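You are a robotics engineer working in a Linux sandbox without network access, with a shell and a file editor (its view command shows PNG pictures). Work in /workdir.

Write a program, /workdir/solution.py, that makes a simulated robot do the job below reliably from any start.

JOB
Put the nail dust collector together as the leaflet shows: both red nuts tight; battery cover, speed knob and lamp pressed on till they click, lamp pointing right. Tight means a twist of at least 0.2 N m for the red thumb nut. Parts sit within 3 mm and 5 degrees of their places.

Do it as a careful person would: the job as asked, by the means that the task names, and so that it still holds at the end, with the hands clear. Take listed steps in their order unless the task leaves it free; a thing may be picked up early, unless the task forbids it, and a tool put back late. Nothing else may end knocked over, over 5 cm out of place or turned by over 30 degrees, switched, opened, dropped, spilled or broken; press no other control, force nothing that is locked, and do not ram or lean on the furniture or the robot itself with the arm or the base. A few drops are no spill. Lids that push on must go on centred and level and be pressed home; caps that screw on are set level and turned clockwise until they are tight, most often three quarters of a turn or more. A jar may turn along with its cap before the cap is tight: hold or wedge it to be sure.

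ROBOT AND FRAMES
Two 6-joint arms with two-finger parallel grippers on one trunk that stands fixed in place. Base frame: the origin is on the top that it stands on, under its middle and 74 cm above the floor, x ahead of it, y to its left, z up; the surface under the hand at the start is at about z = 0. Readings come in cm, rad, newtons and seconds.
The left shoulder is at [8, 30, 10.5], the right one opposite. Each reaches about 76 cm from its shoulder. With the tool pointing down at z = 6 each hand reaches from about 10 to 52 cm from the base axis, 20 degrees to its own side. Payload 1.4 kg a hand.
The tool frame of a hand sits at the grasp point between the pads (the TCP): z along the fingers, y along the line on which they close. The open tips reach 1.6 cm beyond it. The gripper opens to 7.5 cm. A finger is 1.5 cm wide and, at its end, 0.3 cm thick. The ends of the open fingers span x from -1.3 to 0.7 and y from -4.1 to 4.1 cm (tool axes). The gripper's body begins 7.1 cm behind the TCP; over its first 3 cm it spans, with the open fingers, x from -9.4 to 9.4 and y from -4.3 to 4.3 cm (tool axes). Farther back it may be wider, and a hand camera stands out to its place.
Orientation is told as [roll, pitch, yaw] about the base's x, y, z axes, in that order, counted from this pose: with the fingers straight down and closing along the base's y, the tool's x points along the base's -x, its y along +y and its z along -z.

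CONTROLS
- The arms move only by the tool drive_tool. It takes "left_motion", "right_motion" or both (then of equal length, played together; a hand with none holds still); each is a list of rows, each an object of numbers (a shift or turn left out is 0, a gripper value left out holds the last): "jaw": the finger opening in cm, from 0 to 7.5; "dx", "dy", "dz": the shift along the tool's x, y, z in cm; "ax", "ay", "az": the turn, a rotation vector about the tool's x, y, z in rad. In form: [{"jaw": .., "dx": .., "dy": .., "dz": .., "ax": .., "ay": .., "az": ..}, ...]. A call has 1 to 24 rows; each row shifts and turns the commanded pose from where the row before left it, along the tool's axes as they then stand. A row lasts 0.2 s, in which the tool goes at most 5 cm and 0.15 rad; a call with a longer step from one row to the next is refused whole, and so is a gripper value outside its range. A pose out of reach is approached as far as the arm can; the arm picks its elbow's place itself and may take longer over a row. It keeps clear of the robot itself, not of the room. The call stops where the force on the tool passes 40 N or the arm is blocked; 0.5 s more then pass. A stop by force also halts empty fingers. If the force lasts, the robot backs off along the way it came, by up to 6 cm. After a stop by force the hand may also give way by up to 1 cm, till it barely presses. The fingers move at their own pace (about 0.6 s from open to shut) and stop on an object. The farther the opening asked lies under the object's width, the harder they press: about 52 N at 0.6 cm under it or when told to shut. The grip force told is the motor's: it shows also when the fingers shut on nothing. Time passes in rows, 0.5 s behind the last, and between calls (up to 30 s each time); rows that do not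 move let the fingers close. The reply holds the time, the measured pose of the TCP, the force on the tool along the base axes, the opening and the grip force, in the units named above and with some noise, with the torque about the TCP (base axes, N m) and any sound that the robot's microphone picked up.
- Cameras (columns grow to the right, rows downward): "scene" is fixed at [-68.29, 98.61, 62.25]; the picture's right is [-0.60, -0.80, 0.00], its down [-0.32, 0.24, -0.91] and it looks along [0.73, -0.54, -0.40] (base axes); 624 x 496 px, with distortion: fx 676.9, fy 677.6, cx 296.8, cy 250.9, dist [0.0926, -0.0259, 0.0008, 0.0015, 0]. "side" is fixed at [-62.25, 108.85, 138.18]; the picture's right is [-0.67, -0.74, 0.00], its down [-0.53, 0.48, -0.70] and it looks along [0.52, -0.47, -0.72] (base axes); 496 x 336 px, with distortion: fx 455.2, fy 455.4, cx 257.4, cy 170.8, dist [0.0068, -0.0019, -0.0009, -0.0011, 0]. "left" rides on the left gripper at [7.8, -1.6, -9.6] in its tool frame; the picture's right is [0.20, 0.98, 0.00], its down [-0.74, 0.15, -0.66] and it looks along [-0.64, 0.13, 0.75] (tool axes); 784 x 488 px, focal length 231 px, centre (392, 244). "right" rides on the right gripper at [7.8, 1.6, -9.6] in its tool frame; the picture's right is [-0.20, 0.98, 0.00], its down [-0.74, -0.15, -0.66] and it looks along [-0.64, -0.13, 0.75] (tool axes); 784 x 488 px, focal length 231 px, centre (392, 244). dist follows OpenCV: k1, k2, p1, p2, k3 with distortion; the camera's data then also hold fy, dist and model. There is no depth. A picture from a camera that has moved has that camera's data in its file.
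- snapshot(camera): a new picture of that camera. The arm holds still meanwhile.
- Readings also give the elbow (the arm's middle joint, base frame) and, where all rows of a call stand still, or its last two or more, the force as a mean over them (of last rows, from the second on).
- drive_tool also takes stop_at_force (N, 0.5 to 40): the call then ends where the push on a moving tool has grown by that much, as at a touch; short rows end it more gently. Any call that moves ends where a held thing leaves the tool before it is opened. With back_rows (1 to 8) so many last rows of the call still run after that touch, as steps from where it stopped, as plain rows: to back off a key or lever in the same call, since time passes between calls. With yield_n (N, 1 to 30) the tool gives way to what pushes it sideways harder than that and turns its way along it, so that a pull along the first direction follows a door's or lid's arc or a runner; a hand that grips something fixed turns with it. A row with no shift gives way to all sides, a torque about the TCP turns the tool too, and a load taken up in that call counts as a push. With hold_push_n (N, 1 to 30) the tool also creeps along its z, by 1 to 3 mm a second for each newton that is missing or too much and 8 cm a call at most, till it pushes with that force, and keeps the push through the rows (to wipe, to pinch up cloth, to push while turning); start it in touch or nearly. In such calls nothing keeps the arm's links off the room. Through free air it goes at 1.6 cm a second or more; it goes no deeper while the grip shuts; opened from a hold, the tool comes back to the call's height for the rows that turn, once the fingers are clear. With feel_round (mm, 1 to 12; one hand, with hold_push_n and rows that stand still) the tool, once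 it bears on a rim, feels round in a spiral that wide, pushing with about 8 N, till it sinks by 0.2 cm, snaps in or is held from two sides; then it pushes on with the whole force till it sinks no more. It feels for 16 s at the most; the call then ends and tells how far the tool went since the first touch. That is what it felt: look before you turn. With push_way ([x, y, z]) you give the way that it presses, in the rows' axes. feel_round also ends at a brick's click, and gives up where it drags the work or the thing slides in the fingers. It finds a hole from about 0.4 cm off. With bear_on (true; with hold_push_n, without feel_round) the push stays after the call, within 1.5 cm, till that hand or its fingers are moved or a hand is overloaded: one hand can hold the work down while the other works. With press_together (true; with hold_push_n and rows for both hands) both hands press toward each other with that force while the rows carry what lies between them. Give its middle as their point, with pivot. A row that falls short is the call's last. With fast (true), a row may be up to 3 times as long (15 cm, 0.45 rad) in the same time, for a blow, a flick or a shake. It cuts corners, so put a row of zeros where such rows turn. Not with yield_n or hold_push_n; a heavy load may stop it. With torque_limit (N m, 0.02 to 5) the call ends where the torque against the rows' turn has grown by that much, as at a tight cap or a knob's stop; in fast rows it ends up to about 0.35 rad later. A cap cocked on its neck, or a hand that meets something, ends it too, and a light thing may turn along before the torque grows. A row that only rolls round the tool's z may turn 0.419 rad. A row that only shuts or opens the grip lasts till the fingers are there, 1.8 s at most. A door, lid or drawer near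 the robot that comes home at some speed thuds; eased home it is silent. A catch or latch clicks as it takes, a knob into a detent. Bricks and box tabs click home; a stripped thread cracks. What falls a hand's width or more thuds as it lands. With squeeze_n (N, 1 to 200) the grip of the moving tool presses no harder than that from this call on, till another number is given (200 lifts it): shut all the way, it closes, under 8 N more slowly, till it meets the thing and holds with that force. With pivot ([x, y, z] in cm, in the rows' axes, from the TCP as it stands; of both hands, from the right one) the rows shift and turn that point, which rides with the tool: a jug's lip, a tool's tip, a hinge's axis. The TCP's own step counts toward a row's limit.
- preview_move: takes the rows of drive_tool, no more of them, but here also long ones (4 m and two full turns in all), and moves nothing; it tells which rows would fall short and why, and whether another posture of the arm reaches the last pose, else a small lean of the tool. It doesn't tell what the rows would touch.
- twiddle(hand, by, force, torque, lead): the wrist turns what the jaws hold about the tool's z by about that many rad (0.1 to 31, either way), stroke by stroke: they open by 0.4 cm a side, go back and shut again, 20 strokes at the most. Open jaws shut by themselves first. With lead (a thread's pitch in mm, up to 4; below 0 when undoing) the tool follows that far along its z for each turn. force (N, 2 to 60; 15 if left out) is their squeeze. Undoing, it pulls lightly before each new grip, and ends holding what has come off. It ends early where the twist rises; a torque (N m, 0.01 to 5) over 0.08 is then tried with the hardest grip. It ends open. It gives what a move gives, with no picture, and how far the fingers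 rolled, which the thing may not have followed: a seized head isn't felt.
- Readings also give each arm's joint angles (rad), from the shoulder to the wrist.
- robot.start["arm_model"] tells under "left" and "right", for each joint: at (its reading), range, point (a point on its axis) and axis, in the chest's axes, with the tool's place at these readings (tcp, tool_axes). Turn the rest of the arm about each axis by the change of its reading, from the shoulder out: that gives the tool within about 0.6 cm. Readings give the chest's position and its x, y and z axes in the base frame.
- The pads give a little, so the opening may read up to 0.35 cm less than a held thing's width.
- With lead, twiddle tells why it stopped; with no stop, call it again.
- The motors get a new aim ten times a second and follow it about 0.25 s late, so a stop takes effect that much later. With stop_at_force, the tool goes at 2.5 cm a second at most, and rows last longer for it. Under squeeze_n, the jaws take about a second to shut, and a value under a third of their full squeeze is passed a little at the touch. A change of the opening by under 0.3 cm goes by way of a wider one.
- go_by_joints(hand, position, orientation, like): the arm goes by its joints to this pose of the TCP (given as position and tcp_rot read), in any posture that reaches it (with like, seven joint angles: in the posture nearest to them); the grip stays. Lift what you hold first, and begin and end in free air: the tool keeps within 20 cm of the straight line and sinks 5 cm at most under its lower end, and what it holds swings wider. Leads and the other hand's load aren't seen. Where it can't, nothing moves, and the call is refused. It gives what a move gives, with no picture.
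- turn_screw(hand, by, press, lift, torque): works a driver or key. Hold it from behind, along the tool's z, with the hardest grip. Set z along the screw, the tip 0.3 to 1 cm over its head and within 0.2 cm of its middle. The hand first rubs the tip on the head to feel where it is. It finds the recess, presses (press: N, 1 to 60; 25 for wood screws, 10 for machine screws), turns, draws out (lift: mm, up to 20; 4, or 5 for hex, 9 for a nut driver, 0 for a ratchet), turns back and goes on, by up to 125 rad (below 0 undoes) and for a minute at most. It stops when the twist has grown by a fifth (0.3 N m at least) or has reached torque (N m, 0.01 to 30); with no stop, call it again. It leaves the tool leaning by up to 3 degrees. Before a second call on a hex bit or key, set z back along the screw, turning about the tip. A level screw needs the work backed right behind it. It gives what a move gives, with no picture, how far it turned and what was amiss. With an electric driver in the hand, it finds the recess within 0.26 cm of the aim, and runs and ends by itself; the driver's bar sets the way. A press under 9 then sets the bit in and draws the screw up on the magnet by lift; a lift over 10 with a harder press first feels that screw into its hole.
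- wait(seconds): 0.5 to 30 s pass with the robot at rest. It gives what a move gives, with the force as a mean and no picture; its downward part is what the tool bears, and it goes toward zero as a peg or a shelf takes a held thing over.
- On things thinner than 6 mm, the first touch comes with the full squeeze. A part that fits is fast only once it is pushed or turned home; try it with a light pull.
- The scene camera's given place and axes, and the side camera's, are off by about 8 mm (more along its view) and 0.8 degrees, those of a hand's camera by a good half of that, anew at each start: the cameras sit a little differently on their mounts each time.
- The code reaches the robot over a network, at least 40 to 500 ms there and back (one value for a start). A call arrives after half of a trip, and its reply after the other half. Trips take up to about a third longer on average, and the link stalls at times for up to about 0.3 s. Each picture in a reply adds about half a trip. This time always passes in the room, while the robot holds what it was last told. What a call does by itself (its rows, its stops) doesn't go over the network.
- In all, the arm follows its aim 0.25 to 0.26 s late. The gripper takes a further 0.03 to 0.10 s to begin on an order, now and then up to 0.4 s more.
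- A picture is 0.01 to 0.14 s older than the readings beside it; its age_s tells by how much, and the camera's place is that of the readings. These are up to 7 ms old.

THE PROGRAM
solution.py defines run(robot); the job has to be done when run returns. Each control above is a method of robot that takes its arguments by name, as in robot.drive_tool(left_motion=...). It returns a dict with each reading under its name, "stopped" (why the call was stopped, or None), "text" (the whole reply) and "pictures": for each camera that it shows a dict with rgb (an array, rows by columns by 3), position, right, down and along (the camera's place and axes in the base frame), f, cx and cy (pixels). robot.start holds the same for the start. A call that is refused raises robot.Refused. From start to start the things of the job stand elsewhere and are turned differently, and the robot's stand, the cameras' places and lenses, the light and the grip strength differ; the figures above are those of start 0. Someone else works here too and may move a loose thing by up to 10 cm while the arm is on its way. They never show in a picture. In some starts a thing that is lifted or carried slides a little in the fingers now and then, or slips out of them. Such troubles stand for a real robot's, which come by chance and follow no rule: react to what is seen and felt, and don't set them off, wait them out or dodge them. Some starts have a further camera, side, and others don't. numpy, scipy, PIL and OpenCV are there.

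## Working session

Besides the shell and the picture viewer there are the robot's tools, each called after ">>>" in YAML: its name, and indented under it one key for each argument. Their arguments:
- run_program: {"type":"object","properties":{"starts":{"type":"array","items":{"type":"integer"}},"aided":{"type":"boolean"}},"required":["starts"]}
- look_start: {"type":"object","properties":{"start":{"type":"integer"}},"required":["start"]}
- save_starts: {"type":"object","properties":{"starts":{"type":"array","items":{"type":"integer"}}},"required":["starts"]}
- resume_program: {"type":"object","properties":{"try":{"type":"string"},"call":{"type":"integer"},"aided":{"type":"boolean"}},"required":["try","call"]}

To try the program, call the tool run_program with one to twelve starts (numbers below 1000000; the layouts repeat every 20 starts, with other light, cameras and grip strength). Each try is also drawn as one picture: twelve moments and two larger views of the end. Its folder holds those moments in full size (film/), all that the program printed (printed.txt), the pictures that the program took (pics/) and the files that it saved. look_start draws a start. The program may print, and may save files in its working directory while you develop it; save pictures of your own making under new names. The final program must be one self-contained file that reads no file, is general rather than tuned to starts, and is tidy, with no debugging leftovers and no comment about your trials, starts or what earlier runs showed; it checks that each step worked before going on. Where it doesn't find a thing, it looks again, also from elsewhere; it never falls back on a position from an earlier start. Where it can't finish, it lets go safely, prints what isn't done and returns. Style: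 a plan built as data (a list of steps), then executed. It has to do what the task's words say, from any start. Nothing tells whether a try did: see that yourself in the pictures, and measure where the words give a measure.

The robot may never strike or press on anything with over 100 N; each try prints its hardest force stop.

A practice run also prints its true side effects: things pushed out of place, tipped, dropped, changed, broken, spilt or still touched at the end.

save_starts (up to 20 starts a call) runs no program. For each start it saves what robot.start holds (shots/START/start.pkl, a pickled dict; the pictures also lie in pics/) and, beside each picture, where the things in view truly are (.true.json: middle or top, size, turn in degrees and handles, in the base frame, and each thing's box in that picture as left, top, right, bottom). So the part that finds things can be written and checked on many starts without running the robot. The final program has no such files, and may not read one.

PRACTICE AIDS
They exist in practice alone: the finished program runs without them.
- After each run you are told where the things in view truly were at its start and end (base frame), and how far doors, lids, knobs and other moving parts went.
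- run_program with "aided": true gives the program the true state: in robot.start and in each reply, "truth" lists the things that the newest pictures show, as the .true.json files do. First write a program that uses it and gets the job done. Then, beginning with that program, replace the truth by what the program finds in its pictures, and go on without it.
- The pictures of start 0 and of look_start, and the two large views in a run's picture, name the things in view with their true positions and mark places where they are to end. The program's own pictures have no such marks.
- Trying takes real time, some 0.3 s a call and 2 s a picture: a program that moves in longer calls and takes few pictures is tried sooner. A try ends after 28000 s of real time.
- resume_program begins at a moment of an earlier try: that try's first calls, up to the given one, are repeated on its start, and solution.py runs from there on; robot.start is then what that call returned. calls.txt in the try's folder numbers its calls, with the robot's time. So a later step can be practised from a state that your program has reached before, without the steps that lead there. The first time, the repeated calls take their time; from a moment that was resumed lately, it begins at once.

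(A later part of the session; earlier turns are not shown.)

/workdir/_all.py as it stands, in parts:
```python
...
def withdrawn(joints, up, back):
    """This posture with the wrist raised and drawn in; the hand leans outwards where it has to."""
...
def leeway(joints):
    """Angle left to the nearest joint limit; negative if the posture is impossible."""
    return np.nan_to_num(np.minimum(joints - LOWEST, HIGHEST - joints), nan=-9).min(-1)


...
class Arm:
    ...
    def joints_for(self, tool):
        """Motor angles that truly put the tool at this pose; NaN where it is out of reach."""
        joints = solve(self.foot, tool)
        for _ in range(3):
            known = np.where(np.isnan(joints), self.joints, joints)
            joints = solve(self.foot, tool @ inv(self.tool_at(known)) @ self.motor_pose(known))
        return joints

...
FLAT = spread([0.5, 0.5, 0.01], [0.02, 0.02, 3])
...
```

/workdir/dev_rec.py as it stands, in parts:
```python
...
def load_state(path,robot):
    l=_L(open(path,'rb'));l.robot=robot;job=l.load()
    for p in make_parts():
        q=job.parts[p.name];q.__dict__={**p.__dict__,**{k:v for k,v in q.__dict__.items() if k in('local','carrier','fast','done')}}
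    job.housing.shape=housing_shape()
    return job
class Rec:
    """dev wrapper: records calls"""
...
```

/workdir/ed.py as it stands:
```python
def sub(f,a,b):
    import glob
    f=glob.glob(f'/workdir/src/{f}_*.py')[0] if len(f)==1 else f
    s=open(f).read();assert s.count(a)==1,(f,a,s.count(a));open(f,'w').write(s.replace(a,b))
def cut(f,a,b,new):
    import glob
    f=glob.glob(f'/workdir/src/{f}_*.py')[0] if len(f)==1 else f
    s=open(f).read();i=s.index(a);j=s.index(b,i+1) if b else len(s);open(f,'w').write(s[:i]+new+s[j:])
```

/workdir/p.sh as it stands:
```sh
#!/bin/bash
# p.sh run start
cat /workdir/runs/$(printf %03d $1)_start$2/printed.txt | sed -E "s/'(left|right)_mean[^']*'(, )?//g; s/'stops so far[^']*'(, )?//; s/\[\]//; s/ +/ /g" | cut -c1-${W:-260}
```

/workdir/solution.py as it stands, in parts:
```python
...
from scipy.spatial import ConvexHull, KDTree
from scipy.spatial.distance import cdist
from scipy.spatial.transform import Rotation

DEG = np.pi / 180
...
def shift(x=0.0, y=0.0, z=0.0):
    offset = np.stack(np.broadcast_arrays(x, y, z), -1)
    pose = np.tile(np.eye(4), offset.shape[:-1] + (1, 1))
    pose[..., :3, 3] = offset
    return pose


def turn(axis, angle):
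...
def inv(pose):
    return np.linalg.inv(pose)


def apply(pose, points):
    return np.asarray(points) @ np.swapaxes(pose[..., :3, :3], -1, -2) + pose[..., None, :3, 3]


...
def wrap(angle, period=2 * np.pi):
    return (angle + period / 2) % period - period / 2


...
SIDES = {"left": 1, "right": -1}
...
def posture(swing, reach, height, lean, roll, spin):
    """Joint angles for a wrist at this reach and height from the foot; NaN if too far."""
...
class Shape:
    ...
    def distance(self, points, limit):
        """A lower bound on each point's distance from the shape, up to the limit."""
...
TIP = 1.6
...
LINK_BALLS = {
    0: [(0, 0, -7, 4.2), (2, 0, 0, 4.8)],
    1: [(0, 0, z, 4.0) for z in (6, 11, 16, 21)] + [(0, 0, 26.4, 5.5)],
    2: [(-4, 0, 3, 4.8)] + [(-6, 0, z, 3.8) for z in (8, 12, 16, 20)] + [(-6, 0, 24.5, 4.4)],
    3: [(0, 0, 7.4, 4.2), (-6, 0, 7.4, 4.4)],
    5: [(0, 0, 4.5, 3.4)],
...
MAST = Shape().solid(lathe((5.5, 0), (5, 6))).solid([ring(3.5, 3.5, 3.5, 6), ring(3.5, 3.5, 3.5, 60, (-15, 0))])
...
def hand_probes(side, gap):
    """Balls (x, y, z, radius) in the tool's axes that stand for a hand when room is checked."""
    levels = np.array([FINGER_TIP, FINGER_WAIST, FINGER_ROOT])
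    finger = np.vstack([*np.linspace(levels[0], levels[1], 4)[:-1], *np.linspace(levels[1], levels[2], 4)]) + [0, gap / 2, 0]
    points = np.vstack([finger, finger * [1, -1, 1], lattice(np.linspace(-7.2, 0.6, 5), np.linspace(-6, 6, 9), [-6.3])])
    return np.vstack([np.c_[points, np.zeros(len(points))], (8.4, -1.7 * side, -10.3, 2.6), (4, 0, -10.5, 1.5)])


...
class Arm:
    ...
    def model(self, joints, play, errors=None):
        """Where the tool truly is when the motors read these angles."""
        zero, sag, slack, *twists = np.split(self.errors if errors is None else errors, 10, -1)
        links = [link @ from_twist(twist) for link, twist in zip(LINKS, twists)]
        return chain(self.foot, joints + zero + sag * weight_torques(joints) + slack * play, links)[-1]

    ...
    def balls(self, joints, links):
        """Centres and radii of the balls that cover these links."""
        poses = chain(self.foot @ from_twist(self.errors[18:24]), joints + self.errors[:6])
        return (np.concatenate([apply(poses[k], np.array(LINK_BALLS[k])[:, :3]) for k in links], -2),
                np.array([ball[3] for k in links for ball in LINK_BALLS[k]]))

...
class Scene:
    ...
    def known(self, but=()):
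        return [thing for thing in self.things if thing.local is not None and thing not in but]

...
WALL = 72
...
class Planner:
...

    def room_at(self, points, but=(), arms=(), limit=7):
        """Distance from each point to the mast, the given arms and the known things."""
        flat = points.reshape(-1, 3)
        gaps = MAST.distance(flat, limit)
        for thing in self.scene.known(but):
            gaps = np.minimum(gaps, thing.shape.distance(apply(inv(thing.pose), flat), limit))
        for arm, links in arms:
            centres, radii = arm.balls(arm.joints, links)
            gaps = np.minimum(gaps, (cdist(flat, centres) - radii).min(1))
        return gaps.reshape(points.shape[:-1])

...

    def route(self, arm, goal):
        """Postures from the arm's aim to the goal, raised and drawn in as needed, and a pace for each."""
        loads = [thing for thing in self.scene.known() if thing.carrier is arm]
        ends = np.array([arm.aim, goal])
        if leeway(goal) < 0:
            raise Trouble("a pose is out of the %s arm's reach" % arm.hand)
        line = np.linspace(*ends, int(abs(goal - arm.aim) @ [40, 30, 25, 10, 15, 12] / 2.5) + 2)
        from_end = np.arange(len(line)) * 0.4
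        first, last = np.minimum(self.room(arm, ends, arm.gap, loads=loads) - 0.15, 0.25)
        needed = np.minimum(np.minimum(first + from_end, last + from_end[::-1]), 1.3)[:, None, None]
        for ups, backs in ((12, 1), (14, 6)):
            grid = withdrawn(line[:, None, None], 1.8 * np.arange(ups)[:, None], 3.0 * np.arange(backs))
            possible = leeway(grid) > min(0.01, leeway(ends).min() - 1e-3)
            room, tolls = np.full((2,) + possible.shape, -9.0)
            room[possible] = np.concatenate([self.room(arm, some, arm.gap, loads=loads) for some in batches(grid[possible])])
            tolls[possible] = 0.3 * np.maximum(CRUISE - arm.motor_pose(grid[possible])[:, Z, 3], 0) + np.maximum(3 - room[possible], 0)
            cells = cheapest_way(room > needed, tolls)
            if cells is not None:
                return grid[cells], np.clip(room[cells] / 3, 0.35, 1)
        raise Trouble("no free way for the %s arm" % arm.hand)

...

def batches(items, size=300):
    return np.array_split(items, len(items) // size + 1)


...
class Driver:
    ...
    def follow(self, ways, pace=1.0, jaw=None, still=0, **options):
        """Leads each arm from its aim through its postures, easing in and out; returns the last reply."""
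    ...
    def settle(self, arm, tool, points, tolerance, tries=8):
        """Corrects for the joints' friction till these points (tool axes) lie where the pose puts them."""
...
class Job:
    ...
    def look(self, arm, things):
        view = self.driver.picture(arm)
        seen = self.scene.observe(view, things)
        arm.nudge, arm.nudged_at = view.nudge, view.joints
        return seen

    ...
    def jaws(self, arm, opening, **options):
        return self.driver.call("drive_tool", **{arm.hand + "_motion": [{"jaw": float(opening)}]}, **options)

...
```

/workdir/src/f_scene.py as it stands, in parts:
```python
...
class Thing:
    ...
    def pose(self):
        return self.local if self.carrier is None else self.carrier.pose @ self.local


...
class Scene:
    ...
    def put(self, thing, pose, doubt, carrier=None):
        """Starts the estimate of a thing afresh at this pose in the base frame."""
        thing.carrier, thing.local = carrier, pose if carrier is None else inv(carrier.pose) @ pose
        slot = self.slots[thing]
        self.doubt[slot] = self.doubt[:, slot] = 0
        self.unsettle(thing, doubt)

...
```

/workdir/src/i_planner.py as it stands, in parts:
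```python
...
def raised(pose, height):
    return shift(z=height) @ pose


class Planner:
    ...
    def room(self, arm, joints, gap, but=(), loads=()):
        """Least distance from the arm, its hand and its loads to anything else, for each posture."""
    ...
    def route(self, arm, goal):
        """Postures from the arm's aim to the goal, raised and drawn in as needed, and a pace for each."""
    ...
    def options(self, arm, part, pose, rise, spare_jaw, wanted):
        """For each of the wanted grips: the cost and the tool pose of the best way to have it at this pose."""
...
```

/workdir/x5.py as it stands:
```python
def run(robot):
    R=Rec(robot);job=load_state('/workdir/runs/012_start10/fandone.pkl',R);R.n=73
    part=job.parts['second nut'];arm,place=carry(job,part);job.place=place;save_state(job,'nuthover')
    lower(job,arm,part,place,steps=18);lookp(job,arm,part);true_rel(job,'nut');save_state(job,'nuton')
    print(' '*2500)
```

```bash
cd /workdir && ./p.sh 14 10 | sed 's/bias.*//' | tail -n +8 | cut -c1-200
```

```text
 #80 t124.8 r [ 48.27 -25.04 1.98] F [4.9, 1.5, 0.8] [-0.08, 0.04, -0.01] g 4.48 0.0 
 #81 t125.7 r [ 48.11 -24.98 1.99] F [5.6, 0.7, -0.4] [-0.02, 0.03, 0.02] g 4.48 0.1 
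 #82 t126.5 r [ 48.09 -25.05 1.96] F [-1.0, 0.2, -0.5] [0.04, -0.05, 0.01] g 4.48 0.0 
 #83 t127.5 r [ 48.15 -25.09 2.12] F [-3.4, -0.7, -1.3] [-0.01, 0.01, 0.01] g 4.48 0.1 
 #84 t128.3 r [ 48.17 -25.07 2.12] F [-1.6, -1.1, -0.6] [-0.04, 0.01, -0.01] g 4.48 0.0 
 #85 t129.1 r [ 48.19 -25.03 2.14] F [-1.7, -0.4, -0.8] [-0.01, 0.03, 0.04] g 4.48 0.0 
 #86 t130.2 r [ 48.21 -25.04 2.16] F [-2.0, -0.4, 0.2] [0.0, -0.01, 0.01] g 2.49 51.1 
 look #87 nudge [ 0.00 0.00 0.00 0.00 0.00 0.00] nut 0.96/0.22/153[ 0.13 0.00 -0.11 0.03 -0.21 -0.13]
 #88 t131.9 r [ 48.10 -25.16 4.10] F [1.7, 1.4, -0.8] [-0.01, -0.04, -0.02] g 2.49 50.4 
Traceback (most recent call last):
 File "solution.py", line 1354, in run
 part=job.parts['second nut'];arm,place=carry(job,part);job.place=place;save_state(job,'nuthover')
 ~~~~~^^^^^^^^^^
 File "solution.py", line 1325, in carry
 job.travel(arm,arm.joints_for(raised(job.housing.pose@place@inv(part.local),part.travel+1.2)))
 ~~~~~~~~~~^^^^^^^^^^^^^^^^^^^^^^^^^^^^^^^^^^^^^^^^^^^^^^^^^^^^^^^^^^^^^^^^^^^^^^^^^^^^^^^^^^^^
 File "solution.py", line 1233, in travel
 postures, paces = self.planner.route(arm, joints)
 ~~~~~~~~~~~~~~~~~~^^^^^^^^^^^^^
 File "solution.py", line 1041, in route
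 raise Trouble("no free way for the %s arm" % arm.hand)
<run_path>.Trouble: no free way for the right arm
```

```bash
cd /workdir && cat > off.py <<'E'
from dev import *
exec(open('/workdir/dev_rec.py').read(),A.__dict__)
load_state=A.load_state
E
cat > t11.py <<'E'
from off import *
job=load_state('runs/012_start10/fandone.pkl',None);pl=job.planner;part=job.parts['second nut'];a=job.arms[1]
c1,T1=pl.options(a,part,part.pose,3,2,part.tilts<9);c2,T2=pl.options(a,part,job.housing.pose@part.seat,part.travel+1,.8,part.fit_to_mount)
a.joints=a.aim=a.joints_for(raised(T1[0],2.5));a.gap=2.5;job.scene.put(part,raised(part.pose,2.5),FLAT,a)
g=a.joints_for(raised(T2[0],2.4));print(a.aim,g)
for q in (a.aim,g):
    G=withdrawn(q,1.8*np.arange(8)[:,None],3.*np.arange(4));print(leeway(G));G=np.nan_to_num(G);print(pl.room(a,G,2.5,loads=[part]))
try: print(pl.route(a,g)[1])
except Trouble as e: print(e)
E
python t11.py
```

```text
[ 0.21  0.60  1.35  1.11 -0.01 -1.15] [ 0.31 -0.16  2.14  1.07 -0.01  0.03]
[[ 0.43  0.49  0.54  0.58]
 [ 0.36  0.43  0.47  0.51]
 [ 0.29  0.36  0.41  0.44]
 [ 0.22  0.29  0.34  0.37]
 [ 0.14  0.21  0.27  0.30]
 [ 0.05  0.14  0.19  0.23]
 [ 0.04  0.06  0.12  0.15]
 [ 0.04  0.04  0.04  0.08]]
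[[ 2.00  2.00 -0.01 -2.08]
 [ 2.00  2.00  0.45 -1.95]
 [ 2.00  2.00  0.90 -1.66]
 [ 2.00  2.00  1.19 -0.68]
 [ 2.00  2.00  1.49  1.10]
 [ 2.00  2.00  2.00  2.00]
 [ 2.00  2.00  2.00  2.00]
 [ 1.88  2.00  2.00  2.00]]
[[ 0.47  0.44  0.39  0.33]
 [ 0.39  0.36  0.32  0.26]
 [ 0.32  0.29  0.25  0.19]
 [ 0.25  0.22  0.18  0.12]
 [ 0.18  0.15  0.11  0.06]
 [ 0.11  0.08  0.04  0.04]
 [ 0.04  0.04  0.04  0.04]
 [ 0.04  0.04  0.04  0.04]]
[[-2.80 -2.72 -3.86 -1.92]
 [-2.82 -2.74 -3.73 -1.74]
 [-2.38 -3.35 -2.35 -2.53]
 [-2.65 -3.75 -1.93 -3.54]
 [-2.76 -2.70 -2.00 -3.40]
 [-3.53 -2.00 -3.73 -3.59]
 [-2.94 -1.98 -2.50 -3.23]
 [-3.64 -1.82 -2.61 -3.12]]
no free way for the right arm
```

```bash
cd /workdir && python - <<'E'
from ed import *
cut('i','    def room_at','    def route','''    def room_at(self, points, but=(), limit=3):
        """Distance from each point to the mast and the known things, up to the limit."""
        flat = points.reshape(-1, 3)
        gaps = MAST.distance(flat, limit)
        for thing in self.scene.known(but):
            gaps = np.minimum(gaps, thing.shape.distance(apply(inv(thing.pose), flat), limit))
        return gaps.reshape(points.shape[:-1])

    def room(self, arm, joints, gap, but=(), loads=()):
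        """For each posture, the least distance from the arm and its loads to anything else, the other arm being parked."""
        probes = [hand_probes(SIDES[arm.hand], gap)]
        for load in loads:
            points = apply(load.local, load.shape.points[::len(load.shape.points) // 70 + 1])
            probes.append(np.c_[points, np.zeros(len(points))])
        probes = np.vstack(probes)
        hand, links = (apply(arm.model(joints, 0), probes[:, :3]), probes[:, 3]), arm.balls(joints, (1, 2, 3, 5))
        gaps = [ball_gap(hand, arm.balls(joints, (0, 1)))]
        for centres, radii in (hand, links):
            free = np.minimum(self.room_at(centres, [*but, *loads], radii.max() + 3), centres[..., Z])
            gaps.append((np.minimum(free, WALL - centres[..., X]) - radii).min(-1))
            gaps += [ball_gap((centres, radii), other.balls(other.parked, LINK_BALLS))
                     for other in self.scene.arms if other is not arm]
        return np.min(gaps, 0)

''')
sub('i','def batches','''def ball_gap(some, others):
    """Least distance between two sets of balls, each given as (centres, radii)."""
    (a, a_radii), (b, b_radii) = some, others
    squares = (a * a).sum(-1)[..., None] + (b * b).sum(-1)[..., None, :] - 2 * a @ np.swapaxes(b, -1, -2)
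    return (np.sqrt(abs(squares)) - a_radii[:, None] - b_radii).min((-1, -2))


def batches''')
sub('a','from scipy.spatial.distance import cdist\n','')
sub('dev_rec.py',"    job.housing.shape=","    for a in job.arms: a.__dict__.setdefault('parked',posture(SIDES[a.hand]*.9,22,27,.2,0,0))\n    job.housing.shape=")
E
python t11.py | tail -11; cat src/*.py dev_rec.py xl.py x5.py > solution.py
```

```text
 [ 0.04  0.04  0.04  0.04]
 [ 0.04  0.04  0.04  0.04]]
[[ 1.21  0.52 -1.22 -2.32]
 [ 2.39  1.35 -0.48 -1.66]
 [ 2.67  1.59  0.06 -1.24]
 [ 3.00  2.01  0.66 -0.37]
 [ 3.00  2.71  1.53  0.37]
 [ 3.00  2.71  1.62  0.98]
 [ 3.00  3.00  2.42  1.82]
 [ 3.00  3.00  3.00  2.71]]
[ 0.76  0.76  0.77  0.76  0.75  0.77  0.80  0.83  0.86  0.89  0.93  0.95  0.97  0.99  1.00  1.00  1.00  1.00  1.00  1.00  1.00  1.00  1.00  1.00  1.00  1.00  1.00  1.00  1.00  1.00  0.89  0.80  0.40]
```

>>> resume_program:
  try: "012_start10"
  call: 73
  aided: true

```text
start 10: the program ran to its end; ended at 152 s after 40 calls; force stops 0; side effects: dc nut1 is still touched; picture: runs/015_start10/film.png
truly, at the start (base frame, cm): dust collector housing middle [26.4, -17.9, 4.8], turned -76.0 degrees; fan unit middle [22.1, -44.1, 2.0], turned 178.0 degrees; pleated filter middle [31.1, 12.6, 1.3], turned -168.0 degrees; metal grille middle [57.5, 13.1, 0.9], turned 165.0 degrees; battery pack middle [21.6, -67.6, 1.2], turned 177.0 degrees; dust brush middle [52.3, -65.6, 3.4], turned -10.0 degrees; wrist rest middle [57.0, -55.0, 1.7], turned -17.0 degrees; red thumb nut middle [31.4, -55.0, 0.8], turned 51.0 degrees; red thumb nut middle [47.9, -25.7, 0.8], turned -137.0 degrees; battery cover middle [39.5, -59.5, 0.9], turned -62.0 degrees; speed knob middle [7.4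, -47.6, 0.9], turned -156.0 degrees; clip-on lamp middle [24.4, -58.2, 4.9], turned 88.0 degrees
truly, at the end (base frame, cm): dust collector housing middle [26.4, -17.9, 4.8], turned -76.0 degrees; fan unit middle [23.9, -18.5, 2.9], turned -76.0 degrees; pleated filter middle [31.1, 12.6, 1.3], turned -168.0 degrees; metal grille middle [57.5, 13.1, 0.9], turned 165.0 degrees; battery pack middle [21.6, -67.6, 1.2], turned 177.0 degrees; dust brush middle [52.3, -65.6, 3.4], turned -10.0 degrees; wrist rest middle [57.0, -55.0, 1.7], turned -17.0 degrees; red thumb nut middle [31.4, -55.0, 0.8], turned 51.0 degrees; red thumb nut middle [25.2, -24.3, 5.3], turned 161.0 degrees; battery cover middle [39.5, -59.5, 0.9], turned -62.0 degrees; speed knob middle [7.4, -47.6, 0.9], turned -156.0 degrees; clip-on lamp middle [24.4, -58.2, 4.9], turned 88.0 degrees; folded purple t-shirt middle [26.6, 72.3, 0.9], turned -91.0 degrees; dust collector leaflet middle [62.1, -20.0, 13.3], turned -90.0 degrees
```

```bash
cd /workdir && ./p.sh 15 10 | sed 's/bias.*//' | sed -n '/nuthover/,$p' | cut -c1-250
```

```text
STATE nuthover call 88
 look #89 nudge [-0.06 0.00 -0.01 -0.08 -0.17 -0.21] nut 0.86/0.53/147[-0.01 0.09 0.00 0.04 0.41 0.23]| housing 0.84/0.88/2884
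 OFF [ 0.06 0.32 2.60 0.33 0.60 -0.40]
 e [ 0.14 0.29 2.60 0.47 0.49 -0.40] stall 0 
 #90 t135.2 r [ 25.36 -23.48 7.11] F [2.8, 0.4, 0.3] [0.02, 0.1, 0.05] g 2.46 50.6 
 e [ 0.04 0.13 1.52 0.12 0.13 -0.18] stall 0 
 #91 t136.1 r [ 25.23 -23.57 6.98] F [1.5, -0.7, 0.3] [0.02, 0.01, 0.0] g 2.46 51.0 
 e [ 0.01 -0.03 1.40 -0.05 0.17 -0.17] stall 0 
 #92 t136.9 r [ 25.14 -23.54 6.74] F [2.1, -0.7, 2.9] [0.01, 0.13, 0.09] g 2.46 51.2 
 look #93 nudge [-0.05 -0.05 0.03 -0.14 -0.07 0.00] nut 0.78/0.63/143[ 0.06 -0.02 -0.04 -0.21 0.23 -0.21]| housing 0.79/0.87/2930
 OFF [ 0.08 -0.11 1.12 -0.47 0.31 -0.40]
 e [ 0.04 -0.13 1.12 -0.38 0.42 -0.40] stall 0 
 #94 t138.2 r [ 25.25 -23.36 6.66] F [1.2, 0.3, 0.6] [-0.03, 0.04, -0.01] g 2.46 51.1 
 e [ 0.01 0.06 1.02 0.12 -0.43 0.18] stall 0 
 #95 t139.1 r [ 25.23 -23.35 6.63] F [0.0, -0.2, 4.1] [-0.02, 0.02, 0.02] g 2.46 51.3 
 e [-0.03 0.01 0.98 0.17 -0.34 0.27] stall 0 
 #96 t139.9 r [ 25.24 -23.41 6.62] F [1.6, 0.5, 6.0] [-0.03, 0.09, -0.03] g 2.46 50.5 
 look #97 nudge [-0.07 -0.05 -0.02 -0.12 -0.08 -0.02] nut 0.79/0.63/147[ 0.01 0.04 0.05 0.04 0.10 0.03]| housing 0.80/0.88/2994
 OFF [ 0.00 0.04 1.01 0.44 -0.28 0.21]
 e [ 0.01 0.04 1.01 0.35 -0.38 0.21] stall 1 
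 #98 t141.2 r [ 25.23 -23.44 6.60] F [-3.5, -0.9, 4.9] [-0.08, 0.03, 0.02] g 2.46 51.0 
 e [-0.02 0.02 0.99 0.34 -0.16 0.28] stall 2 
 #99 t142.1 r [ 25.24 -23.53 6.58] F [-0.5, 2.0, 6.7] [-0.02, 0.03, 0.0] g 2.46 50.6 
 e [ 0.07 -0.02 0.97 0.38 0.01 -0.06] stall 3 
 #100 t142.9 r [ 25.25 -23.52 6.56] F [-1.4, -0.6, 5.2] [-0.01, 0.02, 0.0] g 2.46 50.7 
 look #101 nudge [-0.08 -0.01 -0.06 -0.09 -0.10 -0.08] nut 0.82/0.61/148[-0.03 0.03 0.05 0.08 0.03 0.06]| housing 0.81/0.87/2958
 OFF [ 0.00 0.04 1.00 0.44 0.16 -0.01]
 e [ 0.05 0.05 1.00 0.46 0.04 -0.01] stall 4 
 #102 t144.1 r [ 25.25 -23.51 6.55] F [-2.4, -0.1, 5.5] [-0.01, -0.01, 0.03] g 2.46 50.6 
 e [ 0.01 0.08 1.01 0.08 0.12 -0.07] stall 5 
 #103 t145.0 r [ 25.24 -23.50 6.56] F [0.4, 0.6, 6.4] [-0.03, 0.02, 0.04] g 2.46 51.0 
 e [-0.04 0.07 1.02 0.08 0.11 -0.10] stall 6 
 #104 t145.8 r [ 25.25 -23.52 6.55] F [-2.4, 0.4, 4.7] [-0.02, 0.01, -0.04] g 2.46 50.8 
 look #105 nudge [-0.07 0.01 -0.05 -0.13 -0.07 -0.09] nut 0.84/0.60/143[-0.03 0.01 0.00 0.07 0.14 0.01]| housing 0.77/0.87/2903
 OFF [-0.00 0.03 1.01 0.08 0.18 -0.12]
 e [-0.06 0.03 1.01 0.13 0.16 -0.12] stall 7 
 #106 t147.1 r [ 25.23 -23.44 6.56] F [-2.7, -0.6, 5.7] [0.05, 0.0, 0.05] g 2.46 51.5 
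 e [-0.05 -0.02 1.02 0.00 0.12 -0.12] stall 8 
 #107 t148.0 r [ 25.25 -23.43 6.55] F [-3.7, -1.8, 5.3] [0.03, 0.02, 0.05] g 2.46 51.2 
 e [ 0.01 -0.02 1.02 -0.11 0.15 -0.12] stall 9 
 #108 t148.8 r [ 25.23 -23.40 6.55] F [-0.4, -0.5, 5.6] [0.05, 0.03, 0.03] g 2.46 50.7 
 look #109 nudge [-0.06 -0.04 -0.04 -0.09 -0.07 0.01] nut 0.77/0.64/143[ 0.05 -0.02 -0.01 0.05 -0.01 -0.10]| housing 0.75/0.86/2940
 OFF [-0.00 0.03 1.01 -0.09 0.11 -0.20]
 e [ 0.09 -0.00 1.01 -0.06 0.13 -0.20] stall 10 
 #110 t150.0 r [ 25.21 -23.37 6.57] F [-2.1, -2.6, 2.8] [0.02, 0.01, 0.0] g 2.46 50.9 
 e [-0.01 0.08 1.03 -0.14 0.03 0.32] stall 11 
 #111 t150.9 r [ 25.22 -23.39 6.58] F [0.3, -0.3, 7.0] [0.01, 0.08, -0.01] g 2.46 50.5 
 e [-0.06 0.13 1.04 -0.08 0.02 0.26] stall 12 
 #112 t151.7 r [ 25.22 -23.45 6.57] F [2.0, 0.5, 7.4] [-0.03, 0.04, 0.03] g 2.46 51.3 
 look #113 nudge [-0.07 -0.06 -0.02 -0.11 -0.09 0.09] nut 0.78/0.52/147[ 0.03 0.01 -0.01 0.06 0.06 -0.09]| housing 0.76/0.83/2907
 OFF [ 0.00 0.03 1.01 0.09 -0.04 -0.10]
 TRUE [('dust collector housing', [26.4, -17.9, 4.8], -76.0, 0, [0.0, 9.6], ''), ('red thumb nut', [31.4, -55.0, 0.8], 51.0, 0, [0.0, 1.6], ''), ('red thumb nut', [25.2, -24.3, 5.3], 161.0, 1, [4.5, 6.1], '')]
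STATE nuton call 113
 
```

```bash
cd /workdir && cat > x6.py <<'E'
def run(robot):
    R=Rec(robot);job=load_state('/workdir/runs/015_start10/nuton.pkl',R);R.n=113
    part=job.parts['second nut'];arm=part.carrier;D=job.driver;axis=job.housing.pose@part.seat
    def tr(): return [(t['centre'],t['yaw'],t['foot_top_z']) for t in R.truth if 'nut' in t['name'] and t['centre'][2]>2]+[(t['centre'],t['yaw']) for t in R.truth if 'housing' in t['name']]
    grip=part.grips[0]
    def state():
        rel=inv(axis)@arm.pose@inv(grip);return np.arctan2(rel[1,0],rel[0,0]),rel[2,3],rel[:2,3]
    at=lambda a,h:arm.joints_for(axis@turn(Z,a)@shift(z=h)@grip)
    a,h,_=state();A=a+np.arange(-30,31)*5*DEG;Q=at(A,0.0);ok=(leeway(Q)>.05)&(job.planner.room(arm,np.nan_to_num(Q),3.5,[part,job.parts['fan']])>.3);print(ok*1,a,h)
    lo=hi=30
    while lo and ok[lo-1]: lo-=1
    while hi<60 and ok[hi+1]: hi+=1
    big=0
    for stroke in range(14):
        step=12
        while a>A[lo]+step*DEG:
            a-=step*DEG;h=state()[1];o=D.follow({arm:at(a,h-.25)},pace=.5);s=state();print('  TURN lag %.1f h %.2f'%(wrap(s[0]-a)/DEG,s[1]),s[2],'Tz',arm.torque[2],arm.force,tr())
            if abs(arm.torque[2])>.15: step=2;big+=1
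            if abs(arm.torque[2])>1.5 or big>25: print(' '*2500);return
        h=state()[1];D.follow({arm:at(a,h)});job.jaws(arm,3.5);D.follow({arm:at(np.linspace(a,A[hi],12),h)},pace=.8);a=A[hi]
        D.settle(arm,axis@turn(Z,a)@shift(z=h)@grip,[(0,0,TIP)],.1);job.jaws(arm,0);job.look(arm,[job.housing])
    print(' '*2500)
E
cat src/*.py dev_rec.py xl.py x6.py > solution.py
```

```text
(no output)
```

>>> resume_program:
  try: "015_start10"
  call: 113
  aided: true

```text
start 10: the program ran to its end; ended at 570 s after 340 calls; force stops 0; side effects: dc case is still touched; picture: runs/016_start10/film.png
truly, at the start (base frame, cm): dust collector housing middle [26.4, -17.9, 4.8], turned -76.0 degrees; fan unit middle [22.1, -44.1, 2.0], turned 178.0 degrees; pleated filter middle [31.1, 12.6, 1.3], turned -168.0 degrees; metal grille middle [57.5, 13.1, 0.9], turned 165.0 degrees; battery pack middle [21.6, -67.6, 1.2], turned 177.0 degrees; dust brush middle [52.3, -65.6, 3.4], turned -10.0 degrees; wrist rest middle [57.0, -55.0, 1.7], turned -17.0 degrees; red thumb nut middle [31.4, -55.0, 0.8], turned 51.0 degrees; red thumb nut middle [47.9, -25.7, 0.8], turned -137.0 degrees; battery cover middle [39.5, -59.5, 0.9], turned -62.0 degrees; speed knob middle [7.4, -47.6, 0.9], turned -156.0 degrees; clip-on lamp middle [24.4, -58.2, 4.9], turned 88.0 degrees
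truly, at the end (base frame, cm): dust collector housing middle [26.4, -17.9, 4.8], turned -76.0 degrees; fan unit middle [24.0, -18.6, 2.9], turned -76.0 degrees; pleated filter middle [31.1, 12.6, 1.3], turned -168.0 degrees; metal grille middle [57.5, 13.1, 0.9], turned 165.0 degrees; battery pack middle [21.6, -67.6, 1.2], turned 177.0 degrees; dust brush middle [52.3, -65.6, 3.4], turned -10.0 degrees; wrist rest middle [57.0, -55.0, 1.7], turned -17.0 degrees; red thumb nut middle [31.4, -55.0, 0.8], turned 51.0 degrees; red thumb nut middle [23.4, -27.9, 2.1], turned 107.0 degrees; battery cover middle [39.5, -59.5, 0.9], turned -62.0 degrees; speed knob middle [7.4, -47.6, 0.9], turned -156.0 degrees; clip-on lamp middle [24.4, -58.2, 4.9], turned 88.0 degrees; folded purple t-shirt middle [26.6, 72.3, 0.9], turned -91.0 degrees; dust collector leaflet middle [62.1, -20.0, 13.3], turned -90.0 degrees
```

```bash
cd /workdir && ./p.sh 16 10 | grep -E "TURN|^\[|sound|'" | cut -c1-170 | head -90
```

```text
[ 0 0 0 0 0 0 0 0 0 0 0 1 1 1 1 0 0 0 0 0 0 0 0 0 0 1 1 1 1 1 1 1 1 1 1 1 1 1 1 1 1 1 1 1 1 1 1 1 1 1 1 1 1 1 1 1 1 0 0 0 0] 1.568479905877887 1.151806631148033
 TURN lag 0.5 h 1.18 [-0.02 0.00] Tz 0.01 [-2.80 -2.20 1.20] [([25.3, -24.2, 5.3], 150.0, [4.5, 6.1]), ([26.4, -17.9, 4.8], -76.0)]
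 TURN lag 0.2 h 1.17 [ 0.01 0.08] Tz 0.09 [-3.20 0.20 1.80] [([25.4, -24.1, 5.3], 138.0, [4.5, 6.1]), ([26.4, -17.9, 4.8], -76.0)]
 TURN lag 0.0 h 0.87 [ 0.20 -0.11] Tz -0.03 [-2.40 -0.40 0.50] [([23.4, -27.8, 2.1], 109.0, [0.3, 3.9]), ([26.4, -17.9, 4.8], -76.0)]
 TURN lag -0.1 h 0.87 [ 0.15 -0.10] Tz 0.04 [ 0.60 0.90 4.10] [([23.4, -27.8, 2.1], 109.0, [0.3, 3.9]), ([26.4, -17.9, 4.8], -76.0)]
 TURN lag 0.3 h 0.88 [ 0.09 -0.15] Tz 0.06 [-0.30 -0.20 2.80] [([23.4, -27.8, 2.1], 109.0, [0.3, 3.9]), ([26.4, -17.9, 4.8], -76.0)]
 TURN lag 0.3 h 0.86 [ 0.09 -0.19] Tz 0.04 [-0.80 0.60 4.70] [([23.4, -27.8, 2.1], 109.0, [0.3, 3.9]), ([26.4, -17.9, 4.8], -76.0)]
 TURN lag 0.1 h 0.87 [ 0.10 -0.17] Tz 0.03 [-2.60 0.30 2.10] [([23.4, -27.8, 2.1], 109.0, [0.3, 3.9]), ([26.4, -17.9, 4.8], -76.0)]
 TURN lag 0.3 h 0.87 [ 0.07 -0.16] Tz 0.04 [-1.00 0.00 2.20] [([23.4, -27.8, 2.1], 109.0, [0.3, 3.9]), ([26.4, -17.9, 4.8], -76.0)]
 TURN lag 0.2 h 0.86 [ 0.05 -0.16] Tz 0.02 [-3.50 -1.50 1.20] [([23.4, -27.8, 2.1], 109.0, [0.3, 3.9]), ([26.4, -17.9, 4.8], -76.0)]
 TURN lag 0.2 h 0.88 [ 0.03 -0.16] Tz 0.04 [-1.90 0.60 1.90] [([23.4, -27.8, 2.1], 109.0, [0.3, 3.9]), ([26.4, -17.9, 4.8], -76.0)]
 TURN lag 0.3 h 0.87 [-0.01 -0.15] Tz 0.08 [-2.70 -0.60 2.20] [([23.4, -27.8, 2.1], 109.0, [0.3, 3.9]), ([26.4, -17.9, 4.8], -76.0)]
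 TURN lag 0.2 h 0.85 [-0.04 -0.18] Tz 0.05 [-2.00 -0.30 2.10] [([23.4, -27.8, 2.1], 109.0, [0.3, 3.9]), ([26.4, -17.9, 4.8], -76.0)]
 TURN lag 0.5 h 0.86 [-0.11 -0.17] Tz 0.05 [ 0.40 0.00 3.80] [([23.4, -27.8, 2.1], 109.0, [0.3, 3.9]), ([26.4, -17.9, 4.8], -76.0)]
 TURN lag 0.5 h 0.87 [-0.09 -0.08] Tz 0.02 [ 0.50 0.00 3.00] [([23.4, -27.8, 2.1], 109.0, [0.3, 3.9]), ([26.4, -17.9, 4.8], -76.0)]
 TURN lag -0.4 h 0.85 [ 0.12 0.07] Tz 0.04 [-1.10 -1.80 2.50] [([23.4, -27.8, 2.1], 109.0, [0.3, 3.9]), ([26.4, -17.9, 4.8], -76.0)]
 TURN lag 0.2 h 0.86 [ 0.13 0.08] Tz 0.01 [-1.50 -1.30 2.90] [([23.4, -27.8, 2.1], 109.0, [0.3, 3.9]), ([26.4, -17.9, 4.8], -76.0)]
 TURN lag 0.2 h 0.85 [ 0.07 -0.03] Tz 0.04 [-1.90 -1.60 1.80] [([23.4, -27.8, 2.1], 109.0, [0.3, 3.9]), ([26.4, -17.9, 4.8], -76.0)]
 TURN lag 0.3 h 0.86 [ 0.16 -0.07] Tz 0.02 [-3.00 0.40 3.90] [([23.4, -27.8, 2.1], 109.0, [0.3, 3.9]), ([26.4, -17.9, 4.8], -76.0)]
 TURN lag 0.2 h 0.86 [ 0.13 -0.15] Tz 0.06 [-4.50 -0.80 1.20] [([23.4, -27.8, 2.1], 109.0, [0.3, 3.9]), ([26.4, -17.9, 4.8], -76.0)]
 TURN lag 0.3 h 0.86 [ 0.06 -0.16] Tz 0.06 [ 0.40 0.70 1.70] [([23.4, -27.8, 2.1], 109.0, [0.3, 3.9]), ([26.4, -17.9, 4.8], -76.0)]
 TURN lag 0.6 h 0.85 [ 0.05 -0.17] Tz 0.02 [-1.60 1.40 4.00] [([23.4, -27.8, 2.1], 109.0, [0.3, 3.9]), ([26.4, -17.9, 4.8], -76.0)]
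 TURN lag 0.7 h 0.85 [ 0.05 -0.17] Tz 0.04 [-2.00 -0.50 2.70] [([23.4, -27.8, 2.1], 109.0, [0.3, 3.9]), ([26.4, -17.9, 4.8], -76.0)]
 TURN lag 0.3 h 0.85 [-0.02 -0.17] Tz 0.02 [-1.30 -0.10 3.30] [([23.4, -27.8, 2.1], 109.0, [0.4, 3.9]), ([26.4, -17.9, 4.8], -76.0)]
 TURN lag 0.3 h 0.85 [-0.06 -0.18] Tz 0.03 [-2.60 0.70 2.70] [([23.4, -27.8, 2.1], 109.0, [0.4, 3.9]), ([26.4, -17.9, 4.8], -76.0)]
 TURN lag 0.4 h 0.85 [-0.09 -0.14] Tz 0.05 [-1.50 0.20 1.90] [([23.4, -27.8, 2.1], 109.0, [0.4, 3.9]), ([26.4, -17.9, 4.8], -76.0)]
 TURN lag 0.3 h 0.87 [-0.12 -0.07] Tz 0.08 [ 0.50 1.50 4.60] [([23.4, -27.8, 2.1], 109.0, [0.4, 3.9]), ([26.4, -17.9, 4.8], -76.0)]
 TURN lag -0.3 h 0.88 [ 0.08 -0.01] Tz 0.06 [-1.80 -1.80 2.30] [([23.4, -27.8, 2.1], 109.0, [0.4, 3.9]), ([26.4, -17.9, 4.8], -76.0)]
 TURN lag 0.1 h 0.86 [ 0.12 -0.06] Tz 0.0 [-1.50 -0.40 3.10] [([23.4, -27.8, 2.1], 109.0, [0.4, 3.9]), ([26.4, -17.9, 4.8], -76.0)]
 TURN lag 0.4 h 0.86 [ 0.10 -0.07] Tz 0.0 [-2.70 -1.70 2.60] [([23.4, -27.8, 2.1], 109.0, [0.4, 3.9]), ([26.4, -17.9, 4.8], -76.0)]
 TURN lag 0.4 h 0.83 [ 0.09 -0.13] Tz 0.04 [-2.20 0.20 1.90] [([23.4, -27.8, 2.1], 109.0, [0.4, 3.9]), ([26.4, -17.9, 4.8], -76.0)]
 TURN lag 0.2 h 0.85 [ 0.07 -0.17] Tz 0.03 [-0.60 -0.50 3.10] [([23.4, -27.8, 2.1], 109.0, [0.4, 3.9]), ([26.4, -17.9, 4.8], -76.0)]
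 TURN lag 0.6 h 0.85 [ 0.02 -0.18] Tz 0.07 [-2.50 -0.90 1.90] [([23.4, -27.8, 2.1], 109.0, [0.4, 3.9]), ([26.4, -17.9, 4.8], -76.0)]
 TURN lag 0.3 h 0.84 [ 0.01 -0.19] Tz 0.04 [-0.80 -0.70 2.10] [([23.4, -27.8, 2.1], 109.0, [0.4, 3.9]), ([26.4, -17.9, 4.8], -76.0)]
 TURN lag 0.8 h 0.83 [ 0.01 -0.19] Tz 0.04 [-2.30 -0.40 3.40] [([23.4, -27.8, 2.1], 109.0, [0.4, 3.9]), ([26.4, -17.9, 4.8], -76.0)]
 TURN lag 0.7 h 0.84 [-0.05 -0.20] Tz 0.06 [-1.60 -0.30 4.00] [([23.4, -27.8, 2.1], 109.0, [0.4, 3.9]), ([26.4, -17.9, 4.8], -76.0)]
 TURN lag 0.6 h 0.84 [-0.08 -0.16] Tz 0.08 [-1.70 -0.10 3.00] [([23.4, -27.8, 2.1], 109.0, [0.4, 3.9]), ([26.4, -17.9, 4.8], -76.0)]
 TURN lag 0.2 h 0.85 [-0.10 -0.16] Tz 0.05 [-1.40 -0.80 1.70] [([23.4, -27.8, 2.1], 109.0, [0.4, 3.9]), ([26.4, -17.9, 4.8], -76.0)]
 TURN lag 0.6 h 0.86 [-0.11 -0.09] Tz 0.03 [ 0.50 1.30 2.50] [([23.4, -27.8, 2.1], 109.0, [0.4, 3.9]), ([26.4, -17.9, 4.8], -76.0)]
 TURN lag -0.2 h 0.86 [ 0.17 0.17] Tz 0.05 [-1.50 -2.20 1.80] [([23.4, -27.8, 2.1], 109.0, [0.4, 3.9]), ([26.4, -17.9, 4.8], -76.0)]
 TURN lag -0.0 h 0.86 [ 0.23 0.09] Tz 0.0 [ 0.10 1.50 5.30] [([23.4, -27.8, 2.1], 109.0, [0.4, 3.9]), ([26.4, -17.9, 4.8], -76.0)]
 TURN lag 0.0 h 0.86 [ 0.16 0.05] Tz -0.01 [ 1.20 -0.10 3.00] [([23.4, -27.8, 2.1], 109.0, [0.4, 3.8]), ([26.4, -17.9, 4.8], -76.0)]
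 TURN lag 0.8 h 0.86 [ 0.15 -0.02] Tz 0.0 [-0.10 0.30 1.70] [([23.4, -27.8, 2.1], 109.0, [0.4, 3.8]), ([26.4, -17.9, 4.8], -76.0)]
 TURN lag 0.5 h 0.85 [ 0.10 -0.07] Tz 0.06 [-3.20 -1.50 3.60] [([23.4, -27.8, 2.1], 109.0, [0.4, 3.8]), ([26.4, -17.9, 4.8], -76.0)]
 TURN lag 0.5 h 0.86 [ 0.13 -0.15] Tz 0.02 [-1.20 0.40 0.60] [([23.4, -27.8, 2.1], 109.0, [0.4, 3.8]), ([26.4, -17.9, 4.8], -76.0)]
 TURN lag 0.8 h 0.86 [ 0.02 -0.14] Tz 0.03 [-2.90 -0.30 4.50] [([23.4, -27.8, 2.1], 109.0, [0.4, 3.8]), ([26.4, -17.9, 4.8], -76.0)]
 TURN lag 0.5 h 0.85 [-0.03 -0.20] Tz 0.03 [ 0.30 1.90 4.30] [([23.4, -27.8, 2.1], 109.0, [0.4, 3.8]), ([26.4, -17.9, 4.8], -76.0)]
 TURN lag 0.4 h 0.87 [-0.04 -0.19] Tz 0.05 [-1.10 -0.40 1.50] [([23.4, -27.8, 2.1], 109.0, [0.4, 3.8]), ([26.4, -17.9, 4.8], -76.0)]
 TURN lag 0.6 h 0.85 [-0.10 -0.18] Tz 0.04 [-0.60 -0.80 5.40] [([23.4, -27.8, 2.1], 109.0, [0.4, 3.8]), ([26.4, -17.9, 4.8], -76.0)]
 TURN lag 0.9 h 0.84 [-0.16 -0.17] Tz 0.02 [-1.40 -0.20 2.30] [([23.4, -27.8, 2.1], 109.0, [0.4, 3.8]), ([26.4, -17.9, 4.8], -76.0)]
 TURN lag 0.8 h 0.85 [-0.15 -0.11] Tz 0.0 [ 0.70 0.80 3.60] [([23.4, -27.8, 2.1], 109.0, [0.4, 3.8]), ([26.4, -17.9, 4.8], -76.0)]
 TURN lag 0.2 h 0.66 [-0.04 0.04] Tz 0.03 [-1.90 -1.30 2.10] [([23.4, -27.8, 2.1], 109.0, [0.4, 3.8]), ([26.4, -17.9, 4.8], -76.0)]
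 TURN lag 0.5 h 0.65 [ 0.01 0.04] Tz 0.02 [-0.20 0.00 3.40] [([23.4, -27.8, 2.1], 109.0, [0.4, 3.8]), ([26.4, -17.9, 4.8], -76.0)]
 TURN lag 1.3 h 0.64 [-0.01 0.05] Tz 0.09 [ 0.00 -1.10 2.60] [([23.4, -27.8, 2.1], 109.0, [0.4, 3.8]), ([26.4, -17.9, 4.8], -76.0)]
 TURN lag 0.5 h 0.62 [ 0.01 0.05] Tz -0.03 [ 2.00 2.70 5.00] [([23.4, -27.9, 2.1], 109.0, [0.4, 3.8]), ([26.4, -17.9, 4.8], -76.0)]
 TURN lag 0.7 h 0.61 [ 0.11 0.06] Tz 0.02 [-1.90 0.60 3.10] [([23.4, -27.9, 2.1], 109.0, [0.4, 3.8]), ([26.4, -17.9, 4.8], -76.0)]
 TURN lag 1.6 h 0.58 [ 0.10 0.06] Tz 0.07 [-0.70 0.80 3.40] [([23.4, -27.9, 2.1], 109.0, [0.4, 3.8]), ([26.4, -17.9, 4.8], -76.0)]
 TURN lag 0.9 h 0.60 [ 0.05 0.05] Tz 0.07 [-0.70 0.30 2.90] [([23.4, -27.9, 2.1], 109.0, [0.4, 3.8]), ([26.4, -17.9, 4.8], -76.0)]
 TURN lag 1.4 h 0.57 [ 0.14 -0.02] Tz 0.13 [-0.70 -0.10 2.70] [([23.4, -27.9, 2.1], 109.0, [0.4, 3.8]), ([26.4, -17.9, 4.8], -76.0)]
 TURN lag 1.1 h 0.60 [ 0.07 -0.04] Tz 0.11 [-1.70 -0.80 2.30] [([23.4, -27.9, 2.1], 109.0, [0.4, 3.8]), ([26.4, -17.9, 4.8], -76.0)]
 TURN lag 1.3 h 0.57 [ 0.09 -0.09] Tz 0.11 [-2.60 -0.50 3.70] [([23.4, -27.9, 2.1], 109.0, [0.4, 3.8]), ([26.4, -17.9, 4.8], -76.0)]
 TURN lag 1.1 h 0.60 [ 0.08 -0.08] Tz 0.12 [-0.20 -0.70 3.20] [([23.4, -27.9, 2.1], 109.0, [0.4, 3.8]), ([26.4, -17.9, 4.8], -76.0)]
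 TURN lag 1.1 h 0.60 [ 0.06 -0.05] Tz 0.07 [ 1.90 1.10 3.20] [([23.4, -27.9, 2.1], 109.0, [0.4, 3.8]), ([26.4, -17.9, 4.8], -76.0)]
 TURN lag 0.5 h 0.58 [-0.01 0.04] Tz 0.11 [-2.00 -1.50 2.40] [([23.4, -27.8, 2.1], 109.0, [0.4, 3.8]), ([26.4, -17.9, 4.8], -76.0)]
 TURN lag 0.8 h 0.59 [ 0.01 0.07] Tz 0.11 [-2.20 -2.10 1.00] [([23.4, -27.8, 2.1], 109.0, [0.4, 3.8]), ([26.4, -17.9, 4.8], -76.0)]
 TURN lag 1.5 h 0.56 [-0.01 0.07] Tz 0.12 [ 0.00 -1.30 1.80] [([23.4, -27.8, 2.1], 109.0, [0.4, 3.8]), ([26.4, -17.9, 4.8], -76.0)]
 TURN lag 0.8 h 0.57 [ 0.06 0.02] Tz 0.01 [-0.70 0.60 3.30] [([23.4, -27.8, 2.1], 109.0, [0.4, 3.8]), ([26.4, -17.9, 4.8], -76.0)]
 TURN lag 1.4 h 0.54 [ 0.09 0.02] Tz 0.12 [-3.30 -0.50 2.60] [([23.4, -27.8, 2.1], 109.0, [0.4, 3.8]), ([26.4, -17.9, 4.8], -76.0)]
 TURN lag 0.8 h 0.55 [ 0.15 0.03] Tz 0.1 [-0.10 -0.80 2.20] [([23.4, -27.8, 2.1], 109.0, [0.4, 3.8]), ([26.4, -17.9, 4.8], -76.0)]
 TURN lag 1.3 h 0.55 [ 0.11 -0.01] Tz 0.08 [-1.80 0.00 1.70] [([23.4, -27.8, 2.1], 109.0, [0.4, 3.8]), ([26.4, -17.9, 4.8], -76.0)]
 TURN lag 1.3 h 0.53 [ 0.16 -0.02] Tz 0.12 [-2.10 -0.30 4.10] [([23.4, -27.8, 2.1], 109.0, [0.4, 3.8]), ([26.4, -17.9, 4.8], -76.0)]
 TURN lag 1.0 h 0.51 [ 0.07 -0.06] Tz 0.07 [-1.20 -0.20 4.50] [([23.4, -27.8, 2.1], 109.0, [0.4, 3.8]), ([26.4, -17.9, 4.8], -76.0)]
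 TURN lag 1.2 h 0.53 [ 0.12 -0.10] Tz 0.14 [-3.00 -0.10 2.50] [([23.4, -27.8, 2.1], 109.0, [0.4, 3.8]), ([26.4, -17.9, 4.8], -76.0)]
 TURN lag 1.3 h 0.55 [ 0.05 -0.12] Tz 0.08 [-1.00 -1.20 1.60] [([23.4, -27.8, 2.1], 109.0, [0.4, 3.8]), ([26.4, -17.9, 4.8], -76.0)]
 TURN lag 1.0 h 0.52 [ 0.08 -0.09] Tz 0.1 [-0.50 -0.20 1.60] [([23.4, -27.8, 2.1], 109.0, [0.4, 3.8]), ([26.4, -17.9, 4.8], -76.0)]
 TURN lag 0.5 h 0.31 [-0.03 0.05] Tz 0.08 [ 0.40 -1.00 3.70] [([23.4, -27.9, 2.1], 108.0, [0.4, 3.8]), ([26.4, -17.9, 4.8], -76.0)]
 TURN lag 0.5 h 0.31 [ 0.04 0.06] Tz 0.13 [-2.20 -1.40 3.30] [([23.4, -27.9, 2.1], 108.0, [0.4, 3.8]), ([26.4, -17.9, 4.8], -76.0)]
 TURN lag 1.1 h 0.29 [ 0.02 0.07] Tz 0.11 [-0.60 -2.00 2.10] [([23.4, -27.9, 2.1], 108.0, [0.4, 3.8]), ([26.4, -17.9, 4.8], -76.0)]
 TURN lag 0.9 h 0.29 [ 0.07 0.06] Tz 0.09 [-1.50 -0.60 2.50] [([23.4, -27.9, 2.1], 108.0, [0.4, 3.8]), ([26.4, -17.9, 4.8], -76.0)]
 TURN lag 1.2 h 0.25 [ 0.13 0.02] Tz 0.13 [-2.80 0.50 4.80] [([23.4, -27.9, 2.1], 108.0, [0.4, 3.8]), ([26.4, -17.9, 4.8], -76.0)]
 TURN lag 1.0 h 0.27 [ 0.12 -0.03] Tz 0.16 [-2.60 -1.40 2.40] [([23.4, -27.9, 2.1], 108.0, [0.4, 3.8]), ([26.4, -17.9, 4.8], -76.0)]
 TURN lag 1.2 h 0.27 [ 0.17 -0.03] Tz 0.08 [-1.60 0.00 1.60] [([23.4, -27.9, 2.1], 108.0, [0.4, 3.8]), ([26.4, -17.9, 4.8], -76.0)]
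 TURN lag 1.1 h 0.27 [ 0.07 -0.04] Tz 0.18 [ 2.10 -0.40 4.40] [([23.4, -27.9, 2.1], 108.0, [0.4, 3.8]), ([26.4, -17.9, 4.8], -76.0)]
 TURN lag 1.1 h 0.27 [ 0.16 -0.05] Tz 0.08 [-1.20 0.60 4.30] [([23.4, -27.9, 2.1], 108.0, [0.4, 3.8]), ([26.4, -17.9, 4.8], -76.0)]
 TURN lag 1.0 h 0.26 [ 0.09 -0.04] Tz 0.07 [-1.40 1.50 4.20] [([23.4, -27.9, 2.1], 108.0, [0.4, 3.8]), ([26.4, -17.9, 4.8], -76.0)]
 TURN lag 0.8 h 0.27 [ 0.16 -0.02] Tz 0.11 [-3.60 -3.00 3.00] [([23.4, -27.9, 2.1], 108.0, [0.4, 3.8]), ([26.4, -17.9, 4.8], -76.0)]
 TURN lag 1.0 h 0.27 [ 0.09 -0.02] Tz 0.08 [-1.60 0.20 4.90] [([23.4, -27.9, 2.1], 108.0, [0.4, 3.8]), ([26.4, -17.9, 4.8], -76.0)]
 TURN lag 0.9 h 0.28 [ 0.17 -0.03] Tz 0.07 [ 0.10 -0.70 3.20] [([23.4, -27.9, 2.1], 108.0, [0.4, 3.8]), ([26.4, -17.9, 4.8], -76.0)]
 TURN lag 1.4 h 0.27 [ 0.09 -0.03] Tz 0.17 [-1.60 -0.60 3.00] [([23.4, -27.9, 2.1], 108.0, [0.4, 3.8]), ([26.4, -17.9, 4.8], -76.0)]
 TURN lag 1.1 h 0.27 [ 0.18 -0.05] Tz 0.11 [-1.00 0.80 3.00] [([23.4, -27.9, 2.1], 108.0, [0.4, 3.8]), ([26.4, -17.9, 4.8], -76.0)]
```

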